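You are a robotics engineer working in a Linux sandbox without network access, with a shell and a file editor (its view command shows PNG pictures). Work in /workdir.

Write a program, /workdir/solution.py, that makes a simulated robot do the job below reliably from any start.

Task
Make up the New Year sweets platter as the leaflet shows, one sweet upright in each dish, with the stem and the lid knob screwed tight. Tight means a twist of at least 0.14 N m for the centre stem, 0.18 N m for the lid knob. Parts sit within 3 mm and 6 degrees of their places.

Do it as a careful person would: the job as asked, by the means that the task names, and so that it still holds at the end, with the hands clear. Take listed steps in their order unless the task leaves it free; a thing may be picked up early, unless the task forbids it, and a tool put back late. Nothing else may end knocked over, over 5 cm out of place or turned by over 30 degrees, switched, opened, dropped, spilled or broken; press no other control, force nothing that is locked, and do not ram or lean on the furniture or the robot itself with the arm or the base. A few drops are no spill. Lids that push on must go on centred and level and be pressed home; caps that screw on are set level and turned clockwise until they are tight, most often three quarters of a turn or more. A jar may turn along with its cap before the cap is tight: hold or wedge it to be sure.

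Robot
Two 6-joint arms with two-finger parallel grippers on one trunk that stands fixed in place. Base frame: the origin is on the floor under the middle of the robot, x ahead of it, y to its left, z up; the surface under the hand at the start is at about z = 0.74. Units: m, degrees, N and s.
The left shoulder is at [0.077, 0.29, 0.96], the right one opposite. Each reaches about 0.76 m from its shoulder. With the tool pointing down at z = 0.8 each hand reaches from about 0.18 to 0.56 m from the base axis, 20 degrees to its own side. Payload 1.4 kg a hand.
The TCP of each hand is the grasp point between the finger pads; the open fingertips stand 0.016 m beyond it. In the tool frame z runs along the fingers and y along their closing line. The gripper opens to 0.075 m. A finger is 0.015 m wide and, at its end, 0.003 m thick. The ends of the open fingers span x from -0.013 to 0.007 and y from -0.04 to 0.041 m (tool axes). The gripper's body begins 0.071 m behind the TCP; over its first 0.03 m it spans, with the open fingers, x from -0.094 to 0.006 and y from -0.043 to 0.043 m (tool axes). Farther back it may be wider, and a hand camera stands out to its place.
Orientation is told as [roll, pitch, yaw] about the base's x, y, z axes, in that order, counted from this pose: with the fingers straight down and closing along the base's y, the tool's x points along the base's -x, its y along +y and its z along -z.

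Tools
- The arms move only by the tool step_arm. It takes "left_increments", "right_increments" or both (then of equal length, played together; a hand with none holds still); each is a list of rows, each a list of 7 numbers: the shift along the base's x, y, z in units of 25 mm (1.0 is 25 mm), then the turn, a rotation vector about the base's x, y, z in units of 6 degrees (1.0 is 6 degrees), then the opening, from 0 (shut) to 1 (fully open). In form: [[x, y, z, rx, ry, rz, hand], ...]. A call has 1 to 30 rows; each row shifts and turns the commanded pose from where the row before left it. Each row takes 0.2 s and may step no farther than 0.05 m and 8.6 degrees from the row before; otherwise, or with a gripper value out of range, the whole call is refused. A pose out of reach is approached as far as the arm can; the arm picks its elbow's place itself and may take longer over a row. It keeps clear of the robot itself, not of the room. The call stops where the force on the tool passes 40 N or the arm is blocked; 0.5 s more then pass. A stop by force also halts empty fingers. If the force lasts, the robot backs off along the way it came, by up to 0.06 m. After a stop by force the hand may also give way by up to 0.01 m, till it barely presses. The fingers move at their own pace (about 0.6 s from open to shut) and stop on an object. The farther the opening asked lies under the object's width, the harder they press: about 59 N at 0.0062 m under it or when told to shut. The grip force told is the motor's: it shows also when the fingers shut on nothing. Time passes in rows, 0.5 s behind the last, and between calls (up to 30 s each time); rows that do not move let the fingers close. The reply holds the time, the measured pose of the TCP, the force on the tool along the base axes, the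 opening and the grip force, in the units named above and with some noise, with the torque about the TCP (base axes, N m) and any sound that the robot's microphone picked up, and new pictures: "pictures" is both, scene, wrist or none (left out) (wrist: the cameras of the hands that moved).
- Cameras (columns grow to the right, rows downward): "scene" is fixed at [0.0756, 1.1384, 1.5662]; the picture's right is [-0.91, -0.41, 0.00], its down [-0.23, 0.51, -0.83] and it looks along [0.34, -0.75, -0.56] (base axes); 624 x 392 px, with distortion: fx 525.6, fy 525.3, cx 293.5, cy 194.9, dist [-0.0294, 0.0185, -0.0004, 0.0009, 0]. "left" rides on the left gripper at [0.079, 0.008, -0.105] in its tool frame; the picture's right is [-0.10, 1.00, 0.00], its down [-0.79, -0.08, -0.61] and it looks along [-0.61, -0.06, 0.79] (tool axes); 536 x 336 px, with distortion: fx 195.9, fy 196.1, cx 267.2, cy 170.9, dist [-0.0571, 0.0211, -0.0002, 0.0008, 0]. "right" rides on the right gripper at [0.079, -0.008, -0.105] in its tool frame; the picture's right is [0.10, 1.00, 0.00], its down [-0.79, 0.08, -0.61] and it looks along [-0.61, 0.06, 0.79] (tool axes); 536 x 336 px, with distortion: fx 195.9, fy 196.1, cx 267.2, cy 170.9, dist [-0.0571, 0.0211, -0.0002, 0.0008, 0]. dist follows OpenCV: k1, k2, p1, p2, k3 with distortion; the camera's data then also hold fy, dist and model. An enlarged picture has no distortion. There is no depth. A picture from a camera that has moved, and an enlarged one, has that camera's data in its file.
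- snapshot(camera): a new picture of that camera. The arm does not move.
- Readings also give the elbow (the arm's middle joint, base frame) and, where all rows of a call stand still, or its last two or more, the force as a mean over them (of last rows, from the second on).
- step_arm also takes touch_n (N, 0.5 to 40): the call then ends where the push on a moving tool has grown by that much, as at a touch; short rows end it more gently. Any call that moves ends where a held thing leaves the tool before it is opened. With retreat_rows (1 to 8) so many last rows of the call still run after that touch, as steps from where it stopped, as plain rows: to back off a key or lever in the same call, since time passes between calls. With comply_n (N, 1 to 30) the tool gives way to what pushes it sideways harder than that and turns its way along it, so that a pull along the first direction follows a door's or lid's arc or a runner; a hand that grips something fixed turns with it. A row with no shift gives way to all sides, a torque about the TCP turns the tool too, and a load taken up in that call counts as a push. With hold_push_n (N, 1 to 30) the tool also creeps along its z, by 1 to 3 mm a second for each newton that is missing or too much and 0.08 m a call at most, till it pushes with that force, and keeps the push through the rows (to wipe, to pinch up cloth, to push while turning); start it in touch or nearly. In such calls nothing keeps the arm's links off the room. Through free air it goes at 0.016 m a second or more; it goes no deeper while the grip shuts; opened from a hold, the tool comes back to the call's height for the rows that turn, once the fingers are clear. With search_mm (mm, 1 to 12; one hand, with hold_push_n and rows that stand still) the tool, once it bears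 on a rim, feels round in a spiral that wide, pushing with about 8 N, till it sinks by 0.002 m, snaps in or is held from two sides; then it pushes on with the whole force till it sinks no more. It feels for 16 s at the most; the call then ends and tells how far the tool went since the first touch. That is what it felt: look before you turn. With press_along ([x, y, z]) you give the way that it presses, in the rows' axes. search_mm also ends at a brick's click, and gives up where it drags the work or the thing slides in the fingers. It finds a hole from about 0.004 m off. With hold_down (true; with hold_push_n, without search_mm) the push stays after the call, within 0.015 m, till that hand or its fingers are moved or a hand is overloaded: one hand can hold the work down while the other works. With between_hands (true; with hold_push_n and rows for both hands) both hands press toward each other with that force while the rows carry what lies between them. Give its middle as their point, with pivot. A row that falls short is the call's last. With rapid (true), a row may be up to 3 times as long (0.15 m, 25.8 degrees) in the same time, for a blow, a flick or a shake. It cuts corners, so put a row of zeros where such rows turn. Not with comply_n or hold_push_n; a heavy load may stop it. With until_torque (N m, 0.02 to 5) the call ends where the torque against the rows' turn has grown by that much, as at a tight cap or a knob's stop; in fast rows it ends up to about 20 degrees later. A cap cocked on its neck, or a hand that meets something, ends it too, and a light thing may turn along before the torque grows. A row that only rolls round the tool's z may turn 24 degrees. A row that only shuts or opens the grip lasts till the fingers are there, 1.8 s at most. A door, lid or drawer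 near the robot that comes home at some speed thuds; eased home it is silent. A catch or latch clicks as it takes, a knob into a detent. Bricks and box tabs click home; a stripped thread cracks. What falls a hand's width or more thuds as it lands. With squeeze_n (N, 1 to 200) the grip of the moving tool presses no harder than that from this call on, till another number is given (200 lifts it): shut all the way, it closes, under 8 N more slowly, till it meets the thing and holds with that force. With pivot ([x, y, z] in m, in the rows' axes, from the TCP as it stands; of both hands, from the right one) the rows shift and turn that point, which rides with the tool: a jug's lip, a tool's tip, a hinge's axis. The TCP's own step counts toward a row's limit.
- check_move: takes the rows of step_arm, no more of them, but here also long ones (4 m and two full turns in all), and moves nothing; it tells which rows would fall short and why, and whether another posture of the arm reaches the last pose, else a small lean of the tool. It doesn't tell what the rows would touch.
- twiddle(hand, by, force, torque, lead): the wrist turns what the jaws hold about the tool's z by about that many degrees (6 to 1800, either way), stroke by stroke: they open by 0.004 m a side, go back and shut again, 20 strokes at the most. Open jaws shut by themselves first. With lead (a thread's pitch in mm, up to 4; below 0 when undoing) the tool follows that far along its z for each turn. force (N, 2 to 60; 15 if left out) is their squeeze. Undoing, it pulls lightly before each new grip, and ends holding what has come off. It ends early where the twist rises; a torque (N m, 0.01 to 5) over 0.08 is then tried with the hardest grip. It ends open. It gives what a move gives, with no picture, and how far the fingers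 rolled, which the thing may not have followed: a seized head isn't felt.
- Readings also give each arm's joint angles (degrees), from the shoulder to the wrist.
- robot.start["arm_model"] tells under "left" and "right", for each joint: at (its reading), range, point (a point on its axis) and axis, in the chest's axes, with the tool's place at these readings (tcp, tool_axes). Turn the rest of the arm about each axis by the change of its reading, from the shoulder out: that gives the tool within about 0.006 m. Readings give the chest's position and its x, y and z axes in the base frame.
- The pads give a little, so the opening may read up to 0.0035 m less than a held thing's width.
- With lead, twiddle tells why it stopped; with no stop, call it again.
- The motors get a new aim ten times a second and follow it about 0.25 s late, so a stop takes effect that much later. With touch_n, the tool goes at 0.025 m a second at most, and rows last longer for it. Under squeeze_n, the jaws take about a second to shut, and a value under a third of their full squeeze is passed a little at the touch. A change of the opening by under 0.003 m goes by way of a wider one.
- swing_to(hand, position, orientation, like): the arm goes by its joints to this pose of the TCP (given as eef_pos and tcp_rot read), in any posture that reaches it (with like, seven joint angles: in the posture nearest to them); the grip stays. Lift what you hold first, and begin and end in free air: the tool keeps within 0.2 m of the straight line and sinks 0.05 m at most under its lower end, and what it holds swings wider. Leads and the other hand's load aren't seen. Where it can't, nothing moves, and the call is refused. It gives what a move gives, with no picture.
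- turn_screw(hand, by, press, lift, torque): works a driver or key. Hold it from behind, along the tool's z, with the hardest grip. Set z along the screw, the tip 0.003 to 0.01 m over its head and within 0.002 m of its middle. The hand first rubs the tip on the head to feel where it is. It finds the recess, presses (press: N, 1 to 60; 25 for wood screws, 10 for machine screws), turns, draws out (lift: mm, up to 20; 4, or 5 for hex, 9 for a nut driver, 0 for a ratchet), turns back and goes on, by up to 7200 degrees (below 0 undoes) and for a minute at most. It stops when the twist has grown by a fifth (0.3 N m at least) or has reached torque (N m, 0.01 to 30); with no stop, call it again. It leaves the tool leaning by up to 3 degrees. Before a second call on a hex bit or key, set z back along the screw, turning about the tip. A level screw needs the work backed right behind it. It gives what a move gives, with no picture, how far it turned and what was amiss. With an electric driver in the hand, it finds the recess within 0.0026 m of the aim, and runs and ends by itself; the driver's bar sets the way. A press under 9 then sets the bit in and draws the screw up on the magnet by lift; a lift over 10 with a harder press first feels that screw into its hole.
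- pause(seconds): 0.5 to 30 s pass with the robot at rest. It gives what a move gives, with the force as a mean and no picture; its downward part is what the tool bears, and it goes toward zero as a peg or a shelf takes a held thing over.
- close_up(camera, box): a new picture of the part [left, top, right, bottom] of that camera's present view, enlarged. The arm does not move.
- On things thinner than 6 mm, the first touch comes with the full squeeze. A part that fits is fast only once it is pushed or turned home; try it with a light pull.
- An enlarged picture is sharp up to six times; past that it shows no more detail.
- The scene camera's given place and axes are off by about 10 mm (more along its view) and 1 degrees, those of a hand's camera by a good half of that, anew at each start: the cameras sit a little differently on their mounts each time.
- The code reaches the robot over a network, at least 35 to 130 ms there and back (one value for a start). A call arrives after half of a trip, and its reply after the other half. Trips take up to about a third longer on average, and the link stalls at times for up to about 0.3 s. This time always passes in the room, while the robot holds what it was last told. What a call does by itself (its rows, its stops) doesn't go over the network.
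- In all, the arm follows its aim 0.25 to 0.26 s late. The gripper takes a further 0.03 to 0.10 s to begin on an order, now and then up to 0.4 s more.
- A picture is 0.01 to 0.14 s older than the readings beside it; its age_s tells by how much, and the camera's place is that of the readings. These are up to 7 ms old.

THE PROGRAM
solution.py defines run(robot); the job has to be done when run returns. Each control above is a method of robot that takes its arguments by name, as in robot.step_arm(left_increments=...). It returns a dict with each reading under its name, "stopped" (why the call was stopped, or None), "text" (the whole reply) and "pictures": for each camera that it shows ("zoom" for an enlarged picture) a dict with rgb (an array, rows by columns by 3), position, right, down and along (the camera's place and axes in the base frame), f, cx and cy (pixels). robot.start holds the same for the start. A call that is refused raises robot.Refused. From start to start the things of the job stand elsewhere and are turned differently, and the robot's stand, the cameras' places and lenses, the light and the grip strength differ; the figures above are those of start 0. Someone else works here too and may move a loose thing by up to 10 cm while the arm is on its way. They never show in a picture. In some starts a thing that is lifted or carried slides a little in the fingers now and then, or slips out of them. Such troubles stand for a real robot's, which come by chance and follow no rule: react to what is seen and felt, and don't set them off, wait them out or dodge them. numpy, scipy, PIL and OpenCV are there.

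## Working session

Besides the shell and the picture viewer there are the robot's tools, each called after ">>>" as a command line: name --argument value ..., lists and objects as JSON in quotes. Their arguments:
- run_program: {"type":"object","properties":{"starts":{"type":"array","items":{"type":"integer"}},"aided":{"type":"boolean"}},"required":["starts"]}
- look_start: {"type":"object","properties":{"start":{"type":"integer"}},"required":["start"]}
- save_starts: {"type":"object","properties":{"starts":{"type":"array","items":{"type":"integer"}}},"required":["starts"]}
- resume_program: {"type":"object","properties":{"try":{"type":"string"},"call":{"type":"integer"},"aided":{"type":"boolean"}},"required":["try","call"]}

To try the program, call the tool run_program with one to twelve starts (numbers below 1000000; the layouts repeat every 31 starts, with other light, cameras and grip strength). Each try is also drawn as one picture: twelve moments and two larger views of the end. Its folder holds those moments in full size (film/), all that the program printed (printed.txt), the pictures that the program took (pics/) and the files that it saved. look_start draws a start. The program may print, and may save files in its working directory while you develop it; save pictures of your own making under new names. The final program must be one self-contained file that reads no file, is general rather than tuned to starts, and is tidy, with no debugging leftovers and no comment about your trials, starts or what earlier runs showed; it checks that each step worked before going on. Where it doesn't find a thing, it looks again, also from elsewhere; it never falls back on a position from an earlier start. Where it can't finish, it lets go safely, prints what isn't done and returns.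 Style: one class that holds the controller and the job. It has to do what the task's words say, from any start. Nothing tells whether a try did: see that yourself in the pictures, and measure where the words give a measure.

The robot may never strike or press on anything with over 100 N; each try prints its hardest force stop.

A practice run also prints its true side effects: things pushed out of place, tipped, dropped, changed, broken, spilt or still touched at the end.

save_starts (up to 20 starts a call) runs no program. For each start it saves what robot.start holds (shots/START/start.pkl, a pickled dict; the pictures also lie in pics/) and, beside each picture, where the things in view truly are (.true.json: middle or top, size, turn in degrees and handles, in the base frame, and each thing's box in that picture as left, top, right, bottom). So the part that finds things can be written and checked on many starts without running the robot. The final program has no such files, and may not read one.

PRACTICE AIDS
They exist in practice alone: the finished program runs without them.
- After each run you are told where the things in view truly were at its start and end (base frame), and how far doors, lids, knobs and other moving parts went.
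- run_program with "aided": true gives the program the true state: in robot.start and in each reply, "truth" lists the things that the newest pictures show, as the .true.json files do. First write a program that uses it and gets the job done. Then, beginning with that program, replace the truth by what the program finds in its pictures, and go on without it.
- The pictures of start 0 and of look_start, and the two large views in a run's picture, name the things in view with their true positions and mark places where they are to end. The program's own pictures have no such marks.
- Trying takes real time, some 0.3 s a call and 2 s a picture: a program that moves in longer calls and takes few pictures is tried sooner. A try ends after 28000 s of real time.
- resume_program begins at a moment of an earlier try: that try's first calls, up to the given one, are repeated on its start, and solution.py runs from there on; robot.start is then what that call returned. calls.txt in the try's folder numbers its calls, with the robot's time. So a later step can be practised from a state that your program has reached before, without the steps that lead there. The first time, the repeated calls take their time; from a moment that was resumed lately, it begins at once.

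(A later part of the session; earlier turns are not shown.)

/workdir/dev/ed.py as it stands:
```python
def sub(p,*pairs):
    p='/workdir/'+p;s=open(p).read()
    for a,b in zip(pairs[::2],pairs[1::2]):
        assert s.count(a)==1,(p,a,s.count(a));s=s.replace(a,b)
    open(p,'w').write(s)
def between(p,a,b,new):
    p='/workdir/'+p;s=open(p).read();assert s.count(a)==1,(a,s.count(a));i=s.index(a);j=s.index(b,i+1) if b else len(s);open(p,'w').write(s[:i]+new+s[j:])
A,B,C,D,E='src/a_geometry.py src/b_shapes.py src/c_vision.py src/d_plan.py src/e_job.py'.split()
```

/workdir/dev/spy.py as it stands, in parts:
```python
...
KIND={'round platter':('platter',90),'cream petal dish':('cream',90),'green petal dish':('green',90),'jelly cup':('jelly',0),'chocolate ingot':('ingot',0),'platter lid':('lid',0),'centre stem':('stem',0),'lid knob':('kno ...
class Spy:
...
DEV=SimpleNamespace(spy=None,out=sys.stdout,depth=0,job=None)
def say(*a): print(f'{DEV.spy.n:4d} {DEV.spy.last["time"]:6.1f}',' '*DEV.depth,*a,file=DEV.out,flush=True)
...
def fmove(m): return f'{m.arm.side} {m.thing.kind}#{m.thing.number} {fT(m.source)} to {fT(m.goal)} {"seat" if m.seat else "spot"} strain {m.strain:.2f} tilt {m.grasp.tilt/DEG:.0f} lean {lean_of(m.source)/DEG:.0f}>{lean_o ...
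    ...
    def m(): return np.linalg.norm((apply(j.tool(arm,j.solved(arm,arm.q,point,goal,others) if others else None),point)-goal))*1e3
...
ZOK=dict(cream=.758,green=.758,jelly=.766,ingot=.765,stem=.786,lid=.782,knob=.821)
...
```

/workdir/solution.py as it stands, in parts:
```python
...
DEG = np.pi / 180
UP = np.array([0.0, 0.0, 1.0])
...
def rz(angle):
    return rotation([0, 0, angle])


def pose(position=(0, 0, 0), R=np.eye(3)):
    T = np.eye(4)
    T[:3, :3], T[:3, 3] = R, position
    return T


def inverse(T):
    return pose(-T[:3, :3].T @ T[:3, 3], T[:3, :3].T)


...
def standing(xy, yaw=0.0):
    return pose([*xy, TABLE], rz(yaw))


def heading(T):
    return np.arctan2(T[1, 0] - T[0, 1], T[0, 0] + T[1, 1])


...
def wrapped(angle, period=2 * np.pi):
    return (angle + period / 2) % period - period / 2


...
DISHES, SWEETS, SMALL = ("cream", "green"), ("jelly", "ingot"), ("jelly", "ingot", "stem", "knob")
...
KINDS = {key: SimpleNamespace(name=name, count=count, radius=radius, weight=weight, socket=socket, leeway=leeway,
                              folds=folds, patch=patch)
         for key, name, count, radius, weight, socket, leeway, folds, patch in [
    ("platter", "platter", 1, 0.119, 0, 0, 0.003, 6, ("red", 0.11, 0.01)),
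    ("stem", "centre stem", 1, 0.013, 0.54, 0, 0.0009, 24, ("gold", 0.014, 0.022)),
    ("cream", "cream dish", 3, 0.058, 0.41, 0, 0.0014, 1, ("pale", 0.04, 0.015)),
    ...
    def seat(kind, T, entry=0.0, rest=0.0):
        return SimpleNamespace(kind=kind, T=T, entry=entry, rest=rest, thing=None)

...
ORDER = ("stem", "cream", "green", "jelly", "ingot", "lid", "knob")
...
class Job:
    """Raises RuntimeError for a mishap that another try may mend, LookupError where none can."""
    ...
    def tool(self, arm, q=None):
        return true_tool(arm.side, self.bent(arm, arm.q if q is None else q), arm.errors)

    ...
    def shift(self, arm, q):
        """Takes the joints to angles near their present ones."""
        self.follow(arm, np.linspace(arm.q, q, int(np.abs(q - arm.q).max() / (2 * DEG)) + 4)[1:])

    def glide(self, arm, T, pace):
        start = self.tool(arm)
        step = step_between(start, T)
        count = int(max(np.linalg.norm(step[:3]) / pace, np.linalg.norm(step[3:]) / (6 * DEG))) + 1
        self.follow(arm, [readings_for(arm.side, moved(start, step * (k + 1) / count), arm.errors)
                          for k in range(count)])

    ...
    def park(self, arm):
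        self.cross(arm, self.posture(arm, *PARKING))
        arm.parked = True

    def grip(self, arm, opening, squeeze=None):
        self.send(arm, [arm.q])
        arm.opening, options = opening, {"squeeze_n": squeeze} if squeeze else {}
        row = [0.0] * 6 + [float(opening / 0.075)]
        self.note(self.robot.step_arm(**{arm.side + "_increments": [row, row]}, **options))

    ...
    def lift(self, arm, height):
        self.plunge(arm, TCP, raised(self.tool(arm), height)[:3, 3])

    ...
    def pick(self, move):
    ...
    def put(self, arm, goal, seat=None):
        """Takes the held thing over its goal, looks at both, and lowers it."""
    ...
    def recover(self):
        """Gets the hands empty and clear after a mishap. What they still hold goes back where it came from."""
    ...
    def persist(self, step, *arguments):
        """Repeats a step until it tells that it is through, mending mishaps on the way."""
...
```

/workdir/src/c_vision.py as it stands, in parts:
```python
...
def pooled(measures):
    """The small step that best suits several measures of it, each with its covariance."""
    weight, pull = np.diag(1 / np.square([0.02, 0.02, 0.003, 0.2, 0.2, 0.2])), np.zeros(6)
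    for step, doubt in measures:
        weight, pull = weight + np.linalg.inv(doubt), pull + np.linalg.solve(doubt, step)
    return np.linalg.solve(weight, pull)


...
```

```bash
cd /workdir && cat dev/spy.py dev/drops.py dev/build.py; cat tmp/ed15.py | head -50
```

```text
# ================================================================ DEV HOOKS
import pickle, sys, time, traceback, functools
np.set_printoptions(linewidth=200, suppress=True, precision=4)
KIND={'round platter':('platter',90),'cream petal dish':('cream',90),'green petal dish':('green',90),'jelly cup':('jelly',0),'chocolate ingot':('ingot',0),'platter lid':('lid',0),'centre stem':('stem',0),'lid knob':('knob',0)}
class Spy:
    def __init__(s,robot):
        s.robot=robot;s.start=robot.start;s.Refused=robot.Refused;s.log=[];s.last=robot.start;s.truth=robot.start.get('truth',[]);s.n=0
    def __getattr__(s,name):
        def call(**k):
            s.n+=1
            r=getattr(s.robot,name)(**k)
            s.log.append((name,k,{a:({c:{d:e for d,e in p.items() if d!='rgb'} for c,p in b.items()} if a=='pictures' else b) for a,b in r.items()}))
            if 'left_eef_pos' in r: s.last=r
            if r.get('truth') and r.get('pictures'): s.truth=r['truth']
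            if r.get('stopped'): say('   !! stop:',r['stopped'][:150])
            for l in r.get('text','').split('\n'):
                if 'heard' in l or 'out of reach' in l: say('   !!',l[:200])
            return r
        return call
DEV=SimpleNamespace(spy=None,out=sys.stdout,depth=0,job=None)
def say(*a): print(f'{DEV.spy.n:4d} {DEV.spy.last["time"]:6.1f}',' '*DEV.depth,*a,file=DEV.out,flush=True)
def truth_of(kind,T):
    c=[t for t in DEV.spy.truth if KIND.get(t['name'],(0,))[0]==kind]
    if not c or T is None: return 'no truth'
    t=min(c,key=lambda t:np.hypot(*(np.array(t['centre'][:2])-T[:2,3])))
    mid=apply(T,[0,0,dict(stem=.034,lid=.025,jelly=.016,ingot=.0155).get(kind,.013)]);f=KINDS[kind].folds
    return 'err mm %s z %.1f yaw %.1f tilt est %.1f true %s'%(((mid[:2]-t['centre'][:2])*1e3).round(1),(T[2,3]-t['foot_top_z'][0])*1e3,0 if f==24 else wrapped(heading(T)/DEG-t['yaw']-KIND[t['name']][1],360/f),lean_of(T)/DEG,t['tilt'])
def fT(T): return 'None' if T is None else '[%.1f %.1f %.1f y%.0f]'%(T[0,3]*1e3,T[1,3]*1e3,(T[2,3]-TABLE)*1e3,heading(T)/DEG)
def hook_(name,before=None,after=None):
    f=getattr(Job,name)
    @functools.wraps(f)
    def g(self,*a,**k):
        if before: say(name,before(self,*a,**k))
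        DEV.depth+=1
        try: r=f(self,*a,**k)
        finally: DEV.depth-=1
        if after: say(name,'->',after(self,r,*a,**k))
        return r
    setattr(Job,name,g)
def ft(arm): r=DEV.spy.last;return 'F %s M %s w %.4f'%(r[arm.side+'_ft_force'],r[arm.side+'_ft_torque'],arm.width)
def fmove(m): return f'{m.arm.side} {m.thing.kind}#{m.thing.number} {fT(m.source)} to {fT(m.goal)} {"seat" if m.seat else "spot"} strain {m.strain:.2f} tilt {m.grasp.tilt/DEG:.0f} lean {lean_of(m.source)/DEG:.0f}>{lean_of(m.goal)/DEG:.0f} at {(m.grasp.tool[:2,3]*1e3).round()}'
def all_things(j):
    DEV.spy.truth=getattr(DEV,'all',DEV.spy.start.get('truth',[]))
    return ''.join(f'\n      {t.kind}#{t.number} {"LOST" if t.lost else fT(t.T)} {truth_of(t.kind,t.T)}' for t in j.things)+''.join(f'\n      {a.side} {(a.errors[:6]/DEG).round(1)} {(a.errors[6:9]*1e3).round(1)} {(a.errors[9:12]/DEG).round(2)} {(a.errors[12:15]*1e3).round(1)} {(a.errors[15:]/DEG).round(2)}' for a in j.arms.values())
hook_('make_out',after=lambda j,r,v:all_things(j))
hook_('check_fingers',after=lambda j,r,a:f'{a.side} {(a.errors[6:9]*1e3).round(1)} {(a.errors[9:12]/DEG).round(2)}')
hook_('carry',before=lambda j,m:fmove(m))
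hook_('drag',before=lambda j,g:fT(j.platter.T)+' to '+fT(g),after=lambda j,r,g:fT(j.platter.T)+truth_of('platter',j.platter.T))
hook_('hook',before=lambda j,t:fT(t.T))
hook_('recover',before=lambda j:'')
hook_('screw_down',before=lambda j,t:t.kind)
hook_('pick',after=lambda j,r,m:ft(m.arm))
hook_('measure',after=None)
hook_('leads',after=lambda j,r,v,t:f'{t.kind} {[(p*1e3).round().tolist() for p in r]}')
hook_('examine',after=lambda j,r,t,p:f'{t.kind} lost={t.lost} {fT(t.T)} {truth_of(t.kind,t.T)}')
hook_('set_upright',before=lambda j,t:f'{t.kind} lean {lean_of(t.T)/DEG:.0f}')
_att=attitude
def attitude(*a):
    T,m=_att(*a);say('attitude',a[2],'views',len(a[0]),'match %.2f'%m,fT(T),truth_of(a[2],T));return T,m
hook_('look_after',after=lambda j,r,v,t:f'{t.kind} {fT(t.T)} {truth_of(t.kind,t.T)}')
_ch=Job.check_hold
def ch_(j,a):
    h=a.held;_ch(j,a);T=j.tool(a);say('check_hold',f'change {(step_between(T@h,T@a.held)/np.repeat([1e-3,DEG],3)).round(1)} {truth_of(a.thing.kind,T@a.held)}')
Job.check_hold=ch_
_trim=Job.trim
def trim_(j,arm,point,goal,within,joint,others=PLUNGERS):
    def m(): return np.linalg.norm((apply(j.tool(arm,j.solved(arm,arm.q,point,goal,others) if others else None),point)-goal))*1e3
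    n=DEV.spy.n;b=m();_trim(j,arm,point,goal,within,joint,others)
    if DEV.spy.n>n: say('trim',joint,'%.1f -> %.1f'%(b,m()),DEV.spy.n-n,'calls')
Job.trim=trim_
def rel(a,p,g): return (rz(-bearing(a.side,pose(g)))@(p-g)*1e3).round(1)
hook_('plunge',after=lambda j,r,a,p,g:f'miss {rel(a,r,g)} at z {(r[2]-TABLE)*1e3:.1f} '+ft(a))
_land=Job.land
def land_(j,arm,point,goal,depth):
    fo=j.follow;rec=[]
    def f2(a,path):
        q=j.solved(a,a.q,point,goal,[1]);rec.append(rel(a,apply(j.tool(a,q),point),goal));return fo(a,path)
    j.follow=f2;DEV.depth+=1
    try: r=_land(j,arm,point,goal,depth)
    finally: del j.follow;DEV.depth-=1
    say('land','aimed',rec[-1],'sank %.1f of %.1f'%(r*1e3,depth*1e3),'end',rel(arm,apply(j.tool(arm),point),goal),'q6 %.0f'%(arm.q[5]/DEG),ft(arm));return r
Job.land=land_
hook_('descend',after=lambda j,r,a,T,t:f'miss {rel(a,apply(j.tool(a),PAD),apply(T,PAD))}')
hook_('check_seat',after=lambda j,r,a,t,s,p:f'{t.kind} {((t.seated[:3,3]-p[:3,3])*1e3).round(1)}')
hook_('tighten',after=lambda j,r,a,*x:f'{bool(r)} q6 {a.q[5]/DEG:.1f} '+ft(a))
hook_('clasp',after=lambda j,r,a,*x:f'q6 {a.q[5]/DEG:.1f} z {(j.tool(a)[2,3]-TABLE)*1e3:.1f} '+ft(a))
class Cap(BaseException): pass
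DEV.mishaps=0;DEV.states={};DEV.max_mishaps=9;DEV.max_time=3200
_rec=Job.recover
def rec_(j):
    DEV.mishaps+=1
    if DEV.mishaps>DEV.max_mishaps: raise Cap()
    _rec(j)
Job.recover=rec_
def checkpoint(name):
    f=getattr(Job,name)
    def g(j,*a):
        if DEV.spy.last['time']>DEV.max_time: raise Cap()
        S={k:v for k,v in vars(j).items() if k not in('robot','room')};S['room_z']=zlib.compress(j.room.tobytes())
        DEV.states[DEV.spy.n]=(name,a,pickle.dumps(S));say('==',name,*a);return f(j,*a)
    setattr(Job,name,g)
import zlib,base64
checkpoint('advance');checkpoint('draw_platter')
def restored(state):
    name,a,S=state;S=pickle.loads(S);j=Job.__new__(Job);j.room=np.frombuffer(zlib.decompress(S.pop('room_z')),np.float32).reshape(MAP_SIZE).copy();vars(j).update(S);j.robot=DEV.spy
    for arm in j.arms.values():
        for m in [arm.move] if arm.move else []: m.grasp=min(GRASPS[m.thing.kind],key=lambda g:np.abs(g.tool-m.grasp.tool).sum())
    j.survey=lambda:True
    if name=='advance': j.draw_platter=lambda:True
    return j
ZOK=dict(cream=.758,green=.758,jelly=.766,ingot=.765,stem=.786,lid=.782,knob=.821)
def verdict(truth):
    T={}
    for t in truth:
        if t['name'] in KIND: T.setdefault(KIND[t['name']][0],[]).append(t)
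    if 'platter' not in T: return 'no platter'
    p=T['platter'][0];P=standing(p['centre'][:2],wrapped((p['yaw']+90)*DEG,2*np.pi/3));out=[];bad=0
    for s in seats():
        G=P@s.T;t=min(T.get(s.kind,[dict(centre=[9,9,9],yaw=0,tilt=0)]),key=lambda t:np.hypot(*(t['centre'][:2]-G[:2,3])))
        d=np.hypot(*(t['centre'][:2]-G[:2,3]))*1e3;z=(t['centre'][2]-ZOK[s.kind])*1e3;f=KINDS[s.kind].folds
        y=0 if f==24 else wrapped(t['yaw']+KIND[t['name']][1]-heading(G)/DEG,360/f) if 'name' in t else 0
        b=d>3 or abs(z)>1.5 or abs(y)>6 or t['tilt']>3;bad+=b;out.append(f'{s.kind[:2]} {d:.1f}'+(f' BAD z{z:.0f} y{y:.0f} t{t["tilt"]}' if b else ''))
    return f'VERDICT {bad} bad: '+', '.join(out)
def run(robot):
    DEV.spy=Spy(robot);DEV.out=open('out.txt','w');t0=time.process_time()
    globals()['print']=lambda *a,**k:(__import__('builtins').print(*a,**k),'file' in k or say('PRINT',*a))
    try:
        DEV.job=restored(pickle.loads(zlib.decompress(base64.b64decode(STATE)))) if 'STATE' in globals() else Job(DEV.spy)
        (globals().get('experiment') or Job.work)(DEV.job)
    except Cap: print('CAPPED')
    except BaseException:
        traceback.print_exc(file=DEV.out);raise
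    finally:
        if 'truth' in robot.start: say(verdict(DEV.spy.snapshot(camera='scene')['truth']))
        say('end; cpu',round(time.process_time()-t0))
        pickle.dump(dict(start={k:v for k,v in robot.start.items()},log=DEV.spy.log,states=DEV.states),open('log.pkl','wb'));DEV.out.close()

# ---- experiment: things are let go of on the way
DEV.max_mishaps=70;DEV.max_time=3000;DEV.drop=None;DEV.dropped={}
DEV.chance=dict(stem=.7,knob=.7,lid=.6,cream=.2,green=.2,jelly=.55,ingot=.55)
_cross=Job.cross
def cross_(j,arm,T):
    t=arm.thing
    if t and sys._getframe(3).f_code.co_name=='carry' and not arm.move.grasp.tumbling and DEV.dropped.get(t.number,0)<1 and DEV.rng.random()<DEV.chance.get(t.kind,0):
        DEV.drop=(arm,t);DEV.dropped[t.number]=1
    _cross(j,arm,T)
Job.cross=cross_
def step_(s,**k):
    call=Spy.__getattr__(s,'step_arm')
    if not DEV.drop: return call(**k)
    (arm,t),DEV.drop=DEV.drop,None;key=arm.side+'_increments';rows=[list(r) for r in k[key]];n=int(DEV.rng.integers(max(1,len(rows)-4)));rows=rows[:n+4]
    for r in rows[n:]: r[6]=min(1,(arm.width+.014)/.075)
    call(**{key:rows});r=call(**{key:[[0]*6+[rows[-1][6]]]*4+[[0]*7]*4});T=DEV.job.tool(arm)@arm.held
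    s.snapshot(camera='scene');c=[u for u in s.truth if KIND.get(u['name'],(0,))[0]==t.kind and not any(o is not t and o.kind==t.kind and np.hypot(*(o.T[:2,3]-u['centre'][:2]))<.025 for o in DEV.job.things)]
    say('PRINT DROP',t.kind,'from',fT(T),'->',[(u['centre'],u['tilt']) for u in c],'platter',fT(DEV.job.platter.T))
    return dict(r,stopped='dropped')
Spy.step_arm=step_
def experiment(j):
    DEV.rng=np.random.default_rng(int(abs(sum(DEV.spy.start['left_eef_pos']))*1e5));Job.screw_down=no_screw
    j.persist(j.survey)
    if j.platter.T[0,3]<.47:
        arm=j.arms['right'];x,y=j.platter.T[:2,3];j.travel(arm,pose([x+.10,y-.1,.885],tool_axes(0,22*DEG)));j.look(arm)
        for dy,z in ((-.07,.04),(-.14,.04),(-.07,.11),(-.14,.11)): j.look(arm,np.array([[x+.155+(z+s*.05)/1.6,y+dy+u*.055,TABLE+z+s*.05] for s in (-1,1) for u in (-1,1)]))
        say('PRINT leaflet')
    for step in [(j.draw_platter,)]+[(j.advance,k) for k in ORDER]:
        for _ in range(3):
            try: j.persist(*step);break
            except LookupError as e:
                say('PRINT GIVING UP',e);j.recover();j.things=[t for t in j.things if not t.lost]
                for t in j.things:
                    if t.kind in SMALL and lean_of(t.T)>12*DEG: t.T,t.done=standing(t.T[:2,3]),True
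                if len(step)>1 and not any(t.kind==step[1] for t in j.things): break
def no_screw(j,t): t.tight=True
"""build.py [final] [extra.py ...]"""
import sys,glob
src=''.join(open(f).read() for f in sorted(glob.glob('/workdir/src/[a-e]_*.py')))
if 'final' not in sys.argv:
    src+=open('/workdir/dev/spy.py').read()+''.join(open(f).read() for f in sys.argv[1:])
open('/workdir/solution.py','w').write(src)
import sys;sys.path.insert(0,'/workdir/dev')
from ed import *
sub(B,'''    ribs = [(np.array([[0, 0, RIB_TOP], [RIM_BORE, 0, RIB_TOP]]) @ rz(a).T, 0.003) for a in np.arange(30, 360, 60) * DEG]
    return dict(platter=[(ring(PLATTER_RADIUS, FLOOR), 0), (ring(0.115, RIM_TOP), 0.008), (ring(0.003, 0.024), 0), *ribs],
                cream=dish,''','''    platter = [(ring(PLATTER_RADIUS, FLOOR), 0), (ring(0.115, RIM_TOP), 0.008), (ring(0.003, 0.024), 0)]
    ribs = [(np.array([[0, 0, RIB_TOP], [RIM_BORE, 0, RIB_TOP]]) @ rz(a * DEG).T, 0.003) for a in range(30, 360, 60)]
    return dict(platter=platter + ribs, cream=dish,''')
sub(C,'''    small = cv2.GaussianBlur(cv2.resize(view.image, None, fx=scale, fy=scale, interpolation=cv2.INTER_AREA), (0, 0), 0.8)
''','''    small = cv2.resize(view.image, None, fx=scale, fy=scale, interpolation=cv2.INTER_AREA)
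    small = cv2.GaussianBlur(small, (0, 0), 0.8)
''','''        for (u, v), (nx, ny), colour in zip(np.int32(np.round((pixels + 0.5) * scale - 0.5)) + span, np.float32(normals), map(tuple, colours)):
''','''        corners = np.int32(np.round((pixels + 0.5) * scale - 0.5)) + span
        for (u, v), (nx, ny), colour in zip(corners, np.float32(normals), map(tuple, colours)):
''','''        rise = np.gradient(np.einsum("nsk,nk->ns", profiles, colours), pitch, axis=1) / (profiles.mean((1, 2)) + 20)[:, None]
''','''        rise = np.gradient(np.einsum("nsk,nk->ns", profiles, colours), pitch, axis=1)
        rise /= (profiles.mean((1, 2)) + 20)[:, None]
''','''        places = offsets[1:-1] + pitch * np.clip((before - after) / np.minimum(2 * (before + after) - 4 * here, -1e-9), -0.5, 0.5)
''','''        curvature = np.minimum(2 * (before + after) - 4 * here, -1e-9)
        places = offsets[1:-1] + pitch * np.clip((before - after) / curvature, -0.5, 0.5)
''','''                weights = np.minimum(1, strength / 0.04) ** 2 / (1 + ((found - J @ step) / (0.4 * window)) ** 2) / (0.5 * window) ** 2
''','''                misfit = (found - J @ step) / (0.4 * window)
                weights = np.minimum(1, strength / 0.04) ** 2 / (1 + misfit ** 2) / (0.5 * window) ** 2
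''','''match=agree.sum() / max(12, shown.sum()),
                           pixels=pixels[shown], found=(pixels + normals * found[:, None])[shown], agree=agree[shown], normals=normals[shown], weights=weights[shown])''',
'''match=agree.sum() / max(12, shown.sum()))''',
'''    noise = doubt_of(view, thing.kind, fitted, 0.032 if thing.kind in SMALL else 0.012 if thing.kind == "lid" else 0.002)
    axes = np.kron(np.eye(2), view.T[:3, :3])
    return SimpleNamespace(view=view, thing=thing, T=inverse(view.T) @ fitted.T, weight=axes.T @ np.linalg.inv(noise) @ axes)''',
'''    in_depth = 0.032 if thing.kind in SMALL else 0.012 if thing.kind == "lid" else 0.002
    axes, weight = np.kron(np.eye(2), view.T[:3, :3]), np.linalg.inv(doubt_of(view, thing.kind, fitted, in_depth))
    return SimpleNamespace(view=view, thing=thing, T=inverse(view.T) @ fitted.T, weight=axes.T @ weight @ axes)''')
sub(E,'''                side=side, aim=T, q=read_joints(robot.start, side), play=np.zeros(6),
                opening=0.075, width=0.075, twist=0.0, thing=None, held=None, taken=None, misjudged=None, move=None, parked=False,
''','''                side=side, aim=T, q=read_joints(robot.start, side), play=np.zeros(6), opening=0.075, width=0.075,
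                twist=0.0, thing=None, held=None, taken=None, misjudged=None, move=None, parked=False,
''','''        self.plunge(arm, point, goal + 0.0045 * UP)
        self.trim(arm, point, goal, 0.4 * kind.leeway, 5 if kind.folds == 24 and abs(arm.q[5]) > 35 * DEG else 3, [1, 4])
''','''        self.plunge(arm, point, goal + 0.0045 * UP)
        first = 5 if kind.folds == 24 and abs(arm.q[5]) > 35 * DEG else 3
        self.trim(arm, point, goal, 0.4 * kind.leeway, first, [1, 4])
''','''                J = np.hstack([sensitivity(arm.side, s.view.bent, arm.errors, arm.mount, s.thing.T[:3, 3]), -np.eye(6)[:, [0, 1, 5]]])
''','''                J = np.hstack([sensitivity(arm.side, s.view.bent, arm.errors, arm.mount, s.thing.T[:3, 3]),
                               -np.eye(6)[:, [0, 1, 5]]])
''','''            if missing and votes[k] > 0.25 and all(apart(f.T, t.T) > 0.02 + 0.5 * (KINDS[kind].radius + KINDS[t.kind].radius)
                                                   for t in self.resting()):
''','''            gaps = [apart(f.T, t.T) - 0.5 * (KINDS[kind].radius + KINDS[t.kind].radius) for t in self.resting()]
            if missing and votes[k] > 0.25 and min(gaps) > 0.02:
''','''                information, pull = information + f.information[:2, :2], pull + f.information[:2, :2] @ (f.T - guess)[:2, 3]
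''','''                information += f.information[:2, :2]
                pull += f.information[:2, :2] @ (f.T - guess)[:2, 3]
```

```bash
cd /workdir && cat src/d_plan.py; sed -n 275,288p src/e_job.py
```

```text
# ---------------------------------------------------------------- room, grasps and seats

CELL, MAP_CORNER, MAP_SIZE = 0.002, np.array([0.0, -0.9]), np.array([500, 900])


def cells(points):
    return np.int32(np.clip(np.round((points[..., :2] - MAP_CORNER) / CELL), 0, MAP_SIZE - 1))


def height_map(things, margin):
    """The height of what stands on each cell of the table, with everything widened by margin."""
    lines = []
    for thing in things:
        if lean_of(thing.T) < 20 * DEG:
            lines += [(apply(thing.T, line), width) for line, width in RELIEFS[thing.kind]]
        else:
            points = apply(thing.T, body_points(thing.kind))
            hull = points[cv2.convexHull(cells(points), returnPoints=False)[:, 0]]
            lines.append((np.c_[hull[:, :2], np.full(len(hull), points[:, 2].max())], 0))
    ground = np.full(MAP_SIZE, TABLE, np.float32)
    for line, width in sorted(lines, key=lambda item: item[0][:, 2].max()):
        corners, top = [cells(line)[:, ::-1].copy()], float(line[:, 2].max())
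        if not width:
            cv2.fillPoly(ground, corners, top)
        cv2.polylines(ground, corners, True, top, max(1, round((width + 2 * margin) / CELL)))
    return ground


def leaflet_room(leaflet):
    """Heights that keep the hands off the leaflet, which leans back from its foot."""
    x, y = np.indices(MAP_SIZE) * CELL + (MAP_CORNER - leaflet[:2, 3])[:, None, None]
    return np.float32(TABLE + np.clip((x + 0.004) * 1.6, 0, 0.3) * (np.abs(y) < LEAFLET_FOOT[0, 1] + 0.002))


def heights(ground, points):
    return ground[tuple(cells(points).T)]


def clearance(ground, points):
    return (points[:, 2] - heights(ground, points)).min()


def arched(way, points, ground):
    """The poses of a way, raised in one arch that takes these points of the tool clear over the ground."""
    need = np.pad([P[2, 3] + max(0, 0.02 - clearance(ground, apply(P, points))) for P in way], 1)
    rising, falling = np.maximum.accumulate(need)[2:], np.maximum.accumulate(need[::-1])[:1:-1]
    return [raised(P, level - P[2, 3]) for P, level in zip(way, np.minimum(rising, falling))]


def distance_to_track(points, a, b):
    along = np.clip((points[..., :2] - a) @ (b - a) / max((b - a) @ (b - a), 1e-9), 0, 1)
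    return np.linalg.norm(points[..., :2] - a - along[..., None] * (b - a), axis=-1)


def pinches(places, tip_height, width, gaps, squeeze, tilts=(-10, 0, 10, 20, 30, 38, 45, 50)):
    """Grasps in a thing's frame at places (x, y, heading, drawback). The fingers close level, across the
    heading, end tip_height over the thing's foot, and stand open by gaps to take it and to let it go."""
    hands = [hand_points(width + gap, gap - 0.003) for gap in gaps]
    return [SimpleNamespace(
        tool=pose([x, y, tip_height + 0.008 * (np.cos(tilt) + max(np.sin(tilt), -np.sin(tilt) / 2))],
                  tool_axes(yaw, tilt)) @ pose([0.003, 0, -0.008]),
        width=width, openings=width + np.array(gaps), hands=hands, squeeze=squeeze, tilt=tilt,
        drawback=drawback + abs(tilt - 12 * DEG), tumbling=False)
        for (x, y, yaw, drawback), tilt in product(places, np.array(tilts) * DEG)]


def tumbles(height, width, squeeze, tilts=range(-165, 166, 5)):
    """Grasps for a fallen thing, from all round a line through it at this height."""
    found = pinches([(0, 0, np.pi / 2, 0)], 0, width, (0.016, 0.012), squeeze, tilts)
    for grasp in found:
        grasp.tool = pose(height * UP, grasp.tool[:3, :3]) @ pose([0.001, 0, -0.01])
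        grasp.drawback, grasp.tumbling = 0, True
    return found


def grasps():
    arc = [(*(rz(a) @ [DISH_ARC - DISH_WALL / 2, 0, 0] - [DISH_MIDDLE, 0, 0])[:2], a + turn, 2 * abs(a))
           for a in np.array([0, -13, 13]) * DEG for turn in (np.pi / 2, -np.pi / 2)]
    sides = [(*(rz(s * 30 * DEG) @ [0.072, -s * (DISH_GAP + DISH_WALL / 2), 0] - [DISH_MIDDLE, 0, 0])[:2],
              s * 30 * DEG + turn, 0.3) for s in (1, -1) for turn in (0, np.pi)]
    rim = [(*rz(a * DEG)[:2, 0] * 0.1149, a * DEG + turn, 0)
           for a in (*range(-10, 350, 60), *range(10, 360, 60)) for turn in (np.pi / 2, -np.pi / 2)]
    dish, middle, tight = pinches(arc + sides, 0.0125, 0.0036, (0.024, 0.01), 40), [(0, 0, 0, 0)], [(0, 0, 0, 1.5)]
    return dict(
        platter=pinches(rim, 0.008, 0.0098, (0.022, 0.016), 30, (0, 10, 20, 30)), cream=dish, green=dish,
        jelly=[*pinches(middle, 0.021, 0.043, (0.024, 0.01), 10), *pinches(tight, 0.023, 0.043, (0.012, 0.01), 10),
               *tumbles(0.0305, 0.043, 12), *tumbles(0.012, 0.034, 12, [*range(-160, -120, 5), *range(125, 161, 5)])],
        ingot=[*pinches(middle, 0.011, 0.032, (0.024, 0.009), 10), *pinches(tight, 0.015, 0.032, (0.012, 0.009), 10),
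               *pinches([(0, 0, np.pi / 2, 0.8)], 0.012, 0.047, (0.022, 0.007), 10), *tumbles(0.0202, 0.0465, 12)],
        stem=[*pinches(middle, 0.015, 0.0235, (0.026, 0.018), 45), *pinches(tight, 0.022, 0.0235, (0.014, 0.012), 45),
              *pinches([(0, 0, 0, 3)], 0.048, 0.0056, (0.03, 0.02), 20, (30, 38, 45, 50)), *tumbles(0.023, 0.0235, 45)],
        knob=[*pinches(middle, 0.0035, 0.027, (0.024, 0.016), 45), *tumbles(0.0105, 0.027, 45)],
        lid=pinches(middle, LID_TOP + 0.0025, 0.0285, (0.024, 0.016), 40))


GRASPS = grasps()
SCREW_GRASPS = dict(stem=pinches([(0, 0, 0, 0)], 0.017, 0.0235, (0.026, 0.016), 12, [15])[0],
                    knob=pinches([(0, 0, 0, 0)], 0.0045, 0.027, (0.024, 0.014), 12, [15])[0])


def placings(kind, spots):
    """Poses on these spots, turned in as many ways as make a difference to a grasp."""
    turns = {1: range(0, 360, 20), 2: range(0, 180, 30)}.get(KINDS[kind].folds, [0])
    return [standing(xy, yaw * DEG) for xy, yaw in product(spots, turns)]


def sits(thing, miss, slack=0.0):
    """Whether a thing that is measured this far off its seat counts as in it. A seat's walls or stud guide a thing
    more finely than the camera can tell; a sweet has no such guide, and is judged less finely each time it is set."""
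    within, turn = 0.0045, 4 * DEG
    if thing.kind in SWEETS:
        within, turn = 0.0018 + 0.0002 * thing.misfits + slack, (4.8 + 0.3 * thing.misfits) * DEG + 17 * slack
    return np.linalg.norm(miss[:2]) < within and miss[2] < 0.004 and np.linalg.norm(miss[3:]) < turn


def seats():
    """The leaflet's places in the platter's frame. A thing is guided from entry above its seat and comes to
    rest at rest above it."""
    def seat(kind, T, entry=0.0, rest=0.0):
        return SimpleNamespace(kind=kind, T=T, entry=entry, rest=rest, thing=None)

    found = [seat("stem", pose(HUB_TOP * UP), STUD_LENGTH, THREAD_LENGTH),
             seat("lid", pose(LID_SEAT * UP), BOSS_TOP - LID_CEILING + STUD_LENGTH),
             seat("knob", pose((LID_SEAT + BOSS_TOP) * UP), STUD_LENGTH, THREAD_LENGTH)]
    for k in range(6):
        bay = pose(FLOOR * UP, rz(k * 60 * DEG)) @ pose([DISH_MIDDLE + 0.001, 0, 0])
        found += [seat(DISHES[k % 2], bay, RIB_TOP - FLOOR),
                  seat(SWEETS[k % 2], bay @ pose([0.0055, 0, DISH_FLOOR], rz(np.pi / 2)))]
    return found


    def look(self, arm, around=None):
        """A picture from the arm's camera: the whole of it, or enlarged round these points."""
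        if around is None:
            return self.view_of(arm, self.robot.snapshot(camera=arm.side)["pictures"][arm.side])
        whole = SimpleNamespace(T=self.tool(arm) @ moved(arm.mount, arm.errors[6:12]), **arm.lens)
        pixels = project(whole, around)
        box = np.r_[np.clip(pixels.min(0) - 12, 0, whole.size - 60), np.clip(pixels.max(0) + 12, 60, whole.size)]
        return self.view_of(arm, self.robot.close_up(camera=arm.side, box=box.astype(int).tolist())["pictures"]["zoom"])

    def parts(self, thing):
        dishes = [(t.kind, t.seated) for t in self.things if t.kind in DISHES and t.done]
        return alone(thing.kind) + (dishes if thing is self.platter else [])

    def cover(self, view, but):
```

```bash
cd /workdir && cat src/b_shapes.py; cat dev/resume.py; ls runs | tail -30
```

```text
# ---------------------------------------------------------------- the things and the hand
# A thing's frame has its origin under its middle, with z up. A dish's x points to its curved wall,
# an ingot's x along its length and the platter's x through a bay that takes a cream dish.

PLATTER_RADIUS, RIM_BORE, RIM_TOP, RIB_TOP, FLOOR, HUB_TOP = 0.1189, 0.1108, 0.0157, 0.0142, 0.006, 0.0115
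DISH_ARC, DISH_MIDDLE, DISH_FLAT, DISH_GAP, DISH_WALL, DISH_TOP = 0.1074, 0.0655, 0.0236, 0.0021, 0.0026, 0.024
LID_SEAT, LID_CEILING, LID_TOP, BOSS_TOP = 0.0168, 0.036, 0.038, 0.051
DISH_FLOOR, STUD_LENGTH, THREAD_LENGTH = 0.004, 0.0125, 0.004
LEAFLET_FOOT = np.array([[0.15, 0.21, 0], [0, 0.21, 0], [0, -0.21, 0], [0.15, -0.21, 0]])
DISHES, SWEETS, SMALL = ("cream", "green"), ("jelly", "ingot"), ("jelly", "ingot", "stem", "knob")
LEANS = dict(jelly=(77, 180), ingot=(75, 142), stem=(90,), knob=(90,))  # at which a fallen thing comes to rest
LEANS_TO_TRY = dict(cream=(0, 16), green=(0, 16), lid=(0, 10), stem=(0, 25, 60, 90), knob=(0, 35, 90),
                    jelly=(0, 25, 50, 77, 110, 145, 180), ingot=(0, 25, 50, 75, 110, 142))

# socket: the height of the part that meets its seat first; leeway: how far off it may land and still go in;
# folds: in how many turns it looks the same; patch: the tint, radius and height of its telling colour.
KINDS = {key: SimpleNamespace(name=name, count=count, radius=radius, weight=weight, socket=socket, leeway=leeway,
                              folds=folds, patch=patch)
         for key, name, count, radius, weight, socket, leeway, folds, patch in [
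    ("platter", "platter", 1, 0.119, 0, 0, 0.003, 6, ("red", 0.11, 0.01)),
    ("stem", "centre stem", 1, 0.013, 0.54, 0, 0.0009, 24, ("gold", 0.014, 0.022)),
    ("cream", "cream dish", 3, 0.058, 0.41, 0, 0.0014, 1, ("pale", 0.04, 0.015)),
    ("green", "green dish", 3, 0.058, 0.41, 0, 0.0014, 1, ("green", 0.04, 0.015)),
    ("jelly", "jelly cup", 3, 0.022, 0.46, 0, 0.002, 24, ("gold", 0.018, 0.025)),
    ("ingot", "chocolate ingot", 3, 0.024, 0.6, 0, 0.002, 2, ("gold", 0.018, 0.016)),
    ("lid", "lid", 1, 0.118, 1.5, LID_CEILING, 0.0015, 24, ("red", 0.014, 0.046)),
    ("knob", "lid knob", 1, 0.014, 0.4, 0, 0.0009, 24, ("gold", 0.014, 0.013))]}

# Mixes of red, green and blue that rise into a thing, whatever lies behind it.
RED, GOLD, WHITE = (0.7, -0.7, 0), (0, 1, -1.3), (-0.3, 0.3, 1)
GREEN, ORANGE, GREY = (-1, 0.8, 0.2), (0.7, 0, -1), (-1, -0.5, 2)
LIGHT, DARK, LIT_RED, LIT_GREEN = (0.4, 0.7, 0.7), (-0.4, -0.7, -0.7), (1, -0.2, -0.2), (0.2, 1, 0.6)


def ring(radius, z, across=None, corners=48):
    a = np.linspace(0, 2 * np.pi, corners + 1)
    return np.c_[radius * np.cos(a), (across or radius) * np.sin(a), np.full(len(a), z)]


def dome(radius, z0, z1):
    return [ring(radius * np.cos(a), z0 + (z1 - z0) * np.sin(a)) for a in (0, 0.3, 0.6, 0.9, 1.2, 1.5)]


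def petal(inset, z):
    """A dish's outline, anticlockwise."""
    radius, flat, gap = DISH_ARC - inset, DISH_FLAT + inset, DISH_GAP + inset
    half = (flat / 2 - gap) / np.cos(30 * DEG)
    a = np.linspace(-1, 1, 25) * (30 * DEG - np.arcsin(gap / radius))
    xy = np.vstack([[flat, -half], np.c_[radius * np.cos(a), radius * np.sin(a)], [flat, half], [flat, -half]])
    return np.c_[xy - [DISH_MIDDLE, 0], np.full(len(xy), z)]


def trace(line, count):
    """Evenly spaced points along a line of corners, and its direction at each."""
    s = np.r_[0, np.cumsum(np.linalg.norm(np.diff(line, axis=0), axis=1))]
    at = (np.arange(count) + 0.5) / count * s[-1]
    ahead, here, behind = (np.transpose([np.interp(at + d * s[-1] / count, s, c) for c in line.T])
                           for d in (0.3, 0, -0.3))
    return here, unit(ahead - behind)


def crease(line, count, colour, sign=1, facing=(-2, 2)):
    """Edge rows along a level line: point, direction, the way the colour rises, the colour,
    and the range in which the line's right-hand side must face the eye for the edge to show."""
    points, along = trace(line, count)
    return np.c_[points, along, sign * np.cross(UP, along), np.tile(np.r_[colour, facing], (count, 1))]


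def lump(lines, colour, count):
    """A convex body whose outline is an edge."""
    return np.vstack(lines), colour, count


# A finger's cuts: tool z, its two edges in x, its inner and outer face beyond half the opening.
FINGER = np.array([[0.016, 0.0052, -0.0069, 0.0003, 0.0029], [-0.007, 0.006, -0.0255, 0.0003, 0.0062],
                   [-0.032, 0.006, -0.0524, 0.003, 0.02], [-0.06, 0.006, -0.08, 0.003, 0.03]])


def finger_lumps(width, pieces=3):
    cuts = [[[x, width / 2 + y, z] for x, y in product(sizes[:2], sizes[2:])] for z, *sizes in FINGER]
    return [np.vstack(cuts[k:k + 2]) * [1, side, 1] for k in range(pieces) for side in (1, -1)]


def hand_points(width, stroke=0.0):
    """Points all over the hand and its camera, and where its fingers go to close by stroke, in the tool's frame."""
    def block(*spans, pitch=0.011):
        axes = [np.linspace(low, high, int((high - low) / pitch) + 2) for low, high in spans]
        return np.stack(np.meshgrid(*axes), -1).reshape(-1, 3)

    cuts = [[np.interp(-z, -FINGER[:, 0], sizes) for sizes in FINGER.T] for z in np.arange(0.016, -0.06, -0.005)]
    finger = np.vstack([block((x1, x0), (y0 - stroke / 2, y1), (z, z), pitch=0.006)
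                        for z, x0, x1, y0, y1 in cuts])
    finger += [0, width / 2, 0]
    half = max(0.05, width / 2 + 0.033)
    return np.vstack([finger, finger * [1, -1, 1], block((-0.094, 0.006), (-half, half), (-0.07, -0.06)),
                      block((-0.075, -0.013), (-0.031, 0.031), (-0.2, -0.08), pitch=0.03),
                      block((0.0, 0.102), (-0.023, 0.023), (-0.133, -0.103), pitch=0.016)])


def looks():
    """For each kind, its creases and its lumps."""
    rim, bore = (petal(inset, DISH_TOP - 0.0011) for inset in (0, DISH_WALL))  # rounded edges show below the top
    edge, turned_to, turned_away = ring(PLATTER_RADIUS, RIM_TOP, corners=120), (0.15, 2), (-2, -0.1)
    ribs = [crease(np.array([[r0, y, RIB_TOP], [r1, y, RIB_TOP]]) @ rz(a).T, 12, LIGHT, 1, turned_to)
            for a in np.arange(30, 360, 60) * DEG for r0, r1, y in ((0.026, 0.1, -0.0004), (0.1, 0.026, 0.0004))]
    return dict(
        platter=([crease(edge, 110, RED, 1, (-2, 0.05)), crease(edge, 110, LIT_RED, 1, (0.2, 2)),
                  crease(ring(RIM_BORE, RIM_TOP, corners=120), 90, LIGHT, -1, (-2, -0.2)),
                  crease(ring(0.0201, HUB_TOP), 24, LIGHT, 1, turned_to), *ribs], []),
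        cream=([crease(rim, 80, WHITE), crease(bore, 70, LIGHT, -1, turned_away)], []),
        green=([crease(rim, 80, GREEN, 1, (-2, 0.1)), crease(rim, 80, LIT_GREEN, 1, (0.1, 2)),
                crease(bore, 70, LIT_GREEN, -1, turned_away), crease(petal(0, 0.001), 40, GREEN, 1, turned_to)], []),
        jelly=([crease(ring(0.02187, 0.032), 36, WHITE), crease(ring(0.0181, 0.032), 30, ORANGE)],
               [lump([ring(0.0145, 0), ring(0.0194, 0.03)], ORANGE, 40),
                lump([ring(0.02187, 0.032), ring(0.02187, 0.031)], None, 0)]),
        ingot=([], [lump([ring(0.0164, 0, 0.011), ring(0.0207, 0.0167, 0.0137)], GOLD, 50),
                    lump([ring(0.0237, 0.0202, 0.0163), ring(0.021, 0.0222, 0.0147)], GOLD, 60),
                    lump(dome(0.0108, 0.0202, 0.031), GOLD, 30)]),
        knob=([], [lump([ring(0.01345, 0), ring(0.01345, 0.013), *dome(0.01267, 0.013, 0.0256)], GOLD, 60)]),
        stem=([], [lump([ring(0.01215, 0), ring(0.01215, 0.039)], GOLD, 60),
                   lump([ring(0.0028, 0.039), ring(0.0028, 0.066), ring(0.0015, 0.068)], GREY, 24)]),
        lid=([crease(ring(0.0039, BOSS_TOP), 10, RED, -1)],
             [lump([ring(0.015, LID_TOP), ring(0.015, BOSS_TOP)], RED, 36)]),
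        skirt=([], [lump([ring(r, z, corners=120) for r, z in ((0.1179, 0), (0.1179, 0.0337), (0.109, LID_TOP))],
                         GREY, 90)]),
        leaflet=([crease(LEAFLET_FOOT, 120, GREY)], []),
        fingers=([], [lump([piece], DARK, 50) for piece in finger_lumps(0.075)]))


def reliefs():
    """For each kind, level lines with their width as seen from above; no width means filled."""
    dish = [(petal(0, 0.003), 0), (petal(DISH_WALL / 2, DISH_TOP), DISH_WALL)]
    platter = [(ring(PLATTER_RADIUS, FLOOR), 0), (ring(0.115, RIM_TOP), 0.008), (ring(0.003, 0.024), 0)]
    ribs = [(np.array([[0, 0, RIB_TOP], [RIM_BORE, 0, RIB_TOP]]) @ rz(a * DEG).T, 0.003) for a in range(30, 360, 60)]
    return dict(platter=platter + ribs, cream=dish, green=dish, jelly=[(ring(0.022, 0.032), 0)],
                ingot=[(ring(0.024, 0.022, 0.0165), 0), (ring(0.011, 0.031), 0)], knob=[(ring(0.014, 0.026), 0)],
                stem=[(ring(0.0124, 0.039), 0), (ring(0.003, 0.068), 0)],
                lid=[(ring(0.118, LID_TOP), 0), (ring(0.015, BOSS_TOP), 0)])


LOOKS, RELIEFS = looks(), reliefs()


def body_points(kind):
    """Points round a thing's top and foot."""
    top = np.vstack([trace(line, 40)[0] for line, _ in RELIEFS[kind]])
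    return np.vstack([top, top * [1, 1, 0]])


def middle_of(kind):
    return KINDS[kind].patch[2] * UP


def laid(kind, T):
    """A small thing's pose, raised or lowered until it touches the table."""
    return raised(T, TABLE - min(apply(T, points)[:, 2].min() for points, _, _ in LOOKS[kind][1]))


def lying(kind, place, yaw, lean, spin=0.0):
    """The pose of a thing that is spun about its z and then tipped, with its middle at this place."""
    return pose(place, rz(yaw) @ rx(lean) @ rz(spin)) @ pose(-middle_of(kind))


def contours(eye, creases, lumps):
    """The edge rows that a thing shows to an eye: the outline of its lumps, and its creases."""
    ahead = unit(-eye)
    across = unit(np.cross(ahead, [0.01, 0.02, 1]))
    axes = np.c_[across, np.cross(ahead, across), ahead]

    def flat(points):
        p = (points - eye) @ axes
        return p[:, :2] / np.maximum(p[:, 2:], 1e-3)

    def beside(points, hull):
        sides, offsets = unit(np.diff(flat(hull), axis=0)), flat(points)[:, None] - flat(hull)[:-1]
        return (sides[:, 0] * offsets[..., 1] - sides[:, 1] * offsets[..., 0]).min(1) < -0.001

    hulls = [p[cv2.convexHull(np.float32(1000 * flat(p)), returnPoints=False)[:, 0]] for p, _, _ in lumps]
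    hulls, rows = [np.vstack([h, h[:1]]) for h in hulls], []
    for hull, (body, colour, count) in zip(hulls, lumps):
        if colour is not None:
            points, along = trace(hull, count)
            shown = np.all([np.ones(count), *(beside(points, other) for other in hulls if other is not hull)], axis=0)
            rows.append(np.c_[points, along, unit(body.mean(0) - points), np.tile(colour, (count, 1))][shown])
    for c in creases:
        facing = (np.cross(c[:, 3:6], UP) * unit(eye - c[:, :3])).sum(1)
        shown = beside(c[:, :3], hulls[0]) if hulls and eye[2] < c[0, 2] else True
        rows.append(c[shown & (facing > c[:, 12]) & (facing <= c[:, 13]), :12])
    return np.vstack(rows)


def edges(parts, eye):
    """The edges that a rigid group of (look, pose) shows to an eye, both in the group's frame."""
    rows = []
    for look, T in parts:
        e = contours(apply(inverse(T), eye), *LOOKS[look])
        rows.append(np.c_[apply(T, e[:, :3]), e[:, 3:6] @ T[:3, :3].T, e[:, 6:9] @ T[:3, :3].T, e[:, 9:]])
    return np.vstack(rows)


def alone(kind):
    return [(look, np.eye(4)) for look in (("lid", "skirt") if kind == "lid" else (kind,))]


"""resume.py RUN CALL: appends that checkpoint to solution.py (build first)."""
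import sys,pickle,zlib,base64
S=pickle.load(open(f'/workdir/runs/{sys.argv[1]}/log.pkl','rb'))['states']
if len(sys.argv)<3: print({n:(s[0],s[1]) for n,s in S.items()})
else: open('/workdir/solution.py','a').write('\nSTATE=%r\n'%base64.b64encode(zlib.compress(pickle.dumps(S[int(sys.argv[2])]))))
024_start76
024_start77
024_start78
024_start79
024_start80
024_start81
025_start101
025_start102
025_start103
025_start104
025_start105
025_start108
025_start109
025_start110
025_start93
025_start94
025_start96
025_start98
026_start144
026_start20
026_start21
026_start22
026_start23
026_start24
026_start25
026_start26
026_start27
026_start28
026_start29
026_start30
```

```bash
cd /workdir && grep -n "def pooled" -A12 src/c_vision.py; grep -n "def exposure" -A12 src/c_vision.py; grep -n "def doubt_of" -A14 src/c_vision.py
cat > dev/exp11.py <<'EOF'

# ---- experiment: parts are left off their places unknown to the job
DEV.max_mishaps=30;DEV.max_time=2300;DEV.inj=set()
def true_miss(kind,seatT):
    T={}
    for t in DEV.spy.truth:
        if t['name'] in KIND: T.setdefault(KIND[t['name']][0],[]).append(t)
    if 'platter' not in T or kind not in T: return 'none'
    p=T['platter'][0];P=standing(p['centre'][:2],wrapped((p['yaw']+90)*DEG,2*np.pi/3));G=P@seatT
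    t=min(T[kind],key=lambda t:np.hypot(*(t['centre'][:2]-G[:2,3])));f=KINDS[kind].folds
    y=0 if f==24 else wrapped(t['yaw']+KIND[t['name']][1]-heading(G)/DEG,360/f)
    return 'true %s z %.1f yaw %.1f tilt %s'%(((t['centre'][:2]-G[:2,3])*1e3).round(1),(t['centre'][2]-ZOK[kind])*1e3,y,t['tilt'])
_ms=Job.measure_seats
def ms_(j,filled):
    t0=DEV.spy.last['time'];r=_ms(j,filled);DEV.spy.snapshot(camera='scene');U=np.repeat([1e-3,DEG],3)
    say('REVIEW took %.0f s'%(DEV.spy.last['time']-t0))
    for k,s in enumerate(filled):
        f=r.get(k)
        say('REVIEW',s.kind,'unseen' if f is None else 'n=%d pooled %s'%(len(f),(pooled(f)/U).round(1)),true_miss(s.kind,s.T),'each',[(m[:2]*1e3).round(1).tolist() for m,_ in f or []])
    return r
Job.measure_seats=ms_
_carry=Job.carry
def carry_(j,m):
    k,t=m.thing.kind,m.thing;n=sum(u.done for u in j.things if u.kind==k)
    if not(m.seat and k in DEV.which and k not in DEV.inj and n==DEV.which[k]): return _carry(j,m)
    DEV.inj.add(k);nominal=inverse(j.platter.T)@m.goal
    if k in SWEETS:
        d=rz(DEV.rng.random()*6.28)[:,0]*0.0033;m.goal=pose(d)@m.goal;say('PRINT INJECT',k,d);_carry(j,m)
    elif k=='cream':
        s=DEV.rng.choice([-1,1]);say('PRINT INJECT cream',s,fmove(m));j.pick(m);j.lift(m.arm,.025)
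        j.put(m.arm,j.platter.T@nominal@pose([0.002,s*0.008,0.011],rz(s*4*DEG)));m.seat.thing,t.done=t,True
    else:
        DEV.slip=True;return _carry(j,m)
    m.seat.T=t.seated=nominal;t.T=j.platter.T@nominal
Job.carry=carry_
_ch2=Job.check_hold
def ch2_(j,a):
    if DEV.slip:
        DEV.slip=False;d=rz(DEV.rng.random()*6.28)[:,0]*0.022;q=a.q;say('PRINT INJECT green slip',d)
        j.glide(a,pose(d)@j.tool(a),.008);j.grip(a,.03);j.lift(a,.02);j.grip(a,0);j.shift(a,q)
    _ch2(j,a)
Job.check_hold=ch2_
_review=Job.review
def review_(j,kind=None):
    if kind=='cream' and DEV.skip: DEV.skip=False;say('PRINT review skipped');return
    _review(j,kind)
Job.review=review_
def experiment(j):
    DEV.rng=np.random.default_rng(int(abs(sum(DEV.spy.start['left_eef_pos']))*1e5));Job.screw_down=no_screw;DEV.slip=False
    DEV.which=dict(jelly=int(DEV.rng.integers(3)),ingot=int(DEV.rng.integers(3)))
    mode=int(abs(DEV.spy.start['left_eef_pos'][0])*1e4+.5)%3
    DEV.skip=mode==1
    DEV.which.update([('cream',2)] if mode<2 else [])
    DEV.which.update([('green',1)] if mode!=1 else [])
    say('PRINT mode',mode,DEV.which)
    try:
        for step in [(j.survey,),(j.draw_platter,)]+[(j.advance,k) for k in ORDER[:5]]: j.persist(*step)
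    except LookupError as e: print('GIVING UP',e)
    j.recover()
    for a in j.arms.values(): j.park(a)
def no_screw(j,t): t.tight=True
EOF
python3 dev/build.py dev/exp11.py && python3 -c "import ast;ast.parse(open('solution.py').read())" && cp -r src old/src11
```

```text
270:def pooled(measures):
271-    """The small step that best suits several measures of it, each with its covariance."""
272-    weight, pull = np.diag(1 / np.square([0.02, 0.02, 0.003, 0.2, 0.2, 0.2])), np.zeros(6)
273-    for step, doubt in measures:
274-        weight, pull = weight + np.linalg.inv(doubt), pull + np.linalg.solve(doubt, step)
275-    return np.linalg.solve(weight, pull)
276-
277-
278-def sighting(view, thing, fitted):
279-    """A fit and its weight in the camera's frame."""
280-    in_depth = 0.032 if thing.kind in SMALL else 0.012 if thing.kind == "lid" else 0.002
281-    axes, weight = np.kron(np.eye(2), view.T[:3, :3]), np.linalg.inv(doubt_of(view, thing.kind, fitted, in_depth))
282-    return SimpleNamespace(view=view, thing=thing, T=inverse(view.T) @ fitted.T, weight=axes.T @ weight @ axes)
62:def exposure(view, kind, T):
63-    """The share of a thing that lies in the picture and beside the hand."""
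64-    return sample(view.free, project(view, apply(T, body_points(kind)))[None]).mean()
65-
66-
67-def edges_in(view, parts, T):
68-    """A thing's edge points, their pixels, the picture's direction in which the colour rises, the colour."""
69-    rows = edges(parts, apply(inverse(T), view.T[:3, 3]))
70-    points = apply(T, rows[:, :3])
71-    pixels = project(view, points)
72-    along, rise = (project(view, points + 1e-4 * rows[:, k:k + 3] @ T[:3, :3].T) - pixels for k in (3, 6))
73-    normals = unit(along[:, ::-1] * [1, -1] + 1e-12)
74-    return points, pixels, normals * np.sign((normals * rise).sum(1))[:, None], rows[:, 9:12]
260:def doubt_of(view, kind, fitted, in_depth):
261-    """A fit's covariance, which allows for blur and for errors of shape, these as a share of its distance."""
262-    ray, small = fitted.T[:3, 3] - view.T[:3, 3], kind in SMALL
263-    noise = np.linalg.inv(fitted.information + np.diag([1, 1, 1] + [1e4 if small else 1] * 2 + [1]))
264-    noise += np.diag(np.square([0.0004] * 3 + [1.0 if small else 0.006] * 2 + [0.006]))
265-    blur = 0.2 / (KINDS[kind].radius * pixels_per_metre(view, fitted.T))
266-    noise[:3, :3] += np.outer(ray, ray) * (in_depth + blur) ** 2
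267-    return noise
268-
269-
270-def pooled(measures):
271-    """The small step that best suits several measures of it, each with its covariance."""
272-    weight, pull = np.diag(1 / np.square([0.02, 0.02, 0.003, 0.2, 0.2, 0.2])), np.zeros(6)
273-    for step, doubt in measures:
274-        weight, pull = weight + np.linalg.inv(doubt), pull + np.linalg.solve(doubt, step)
```

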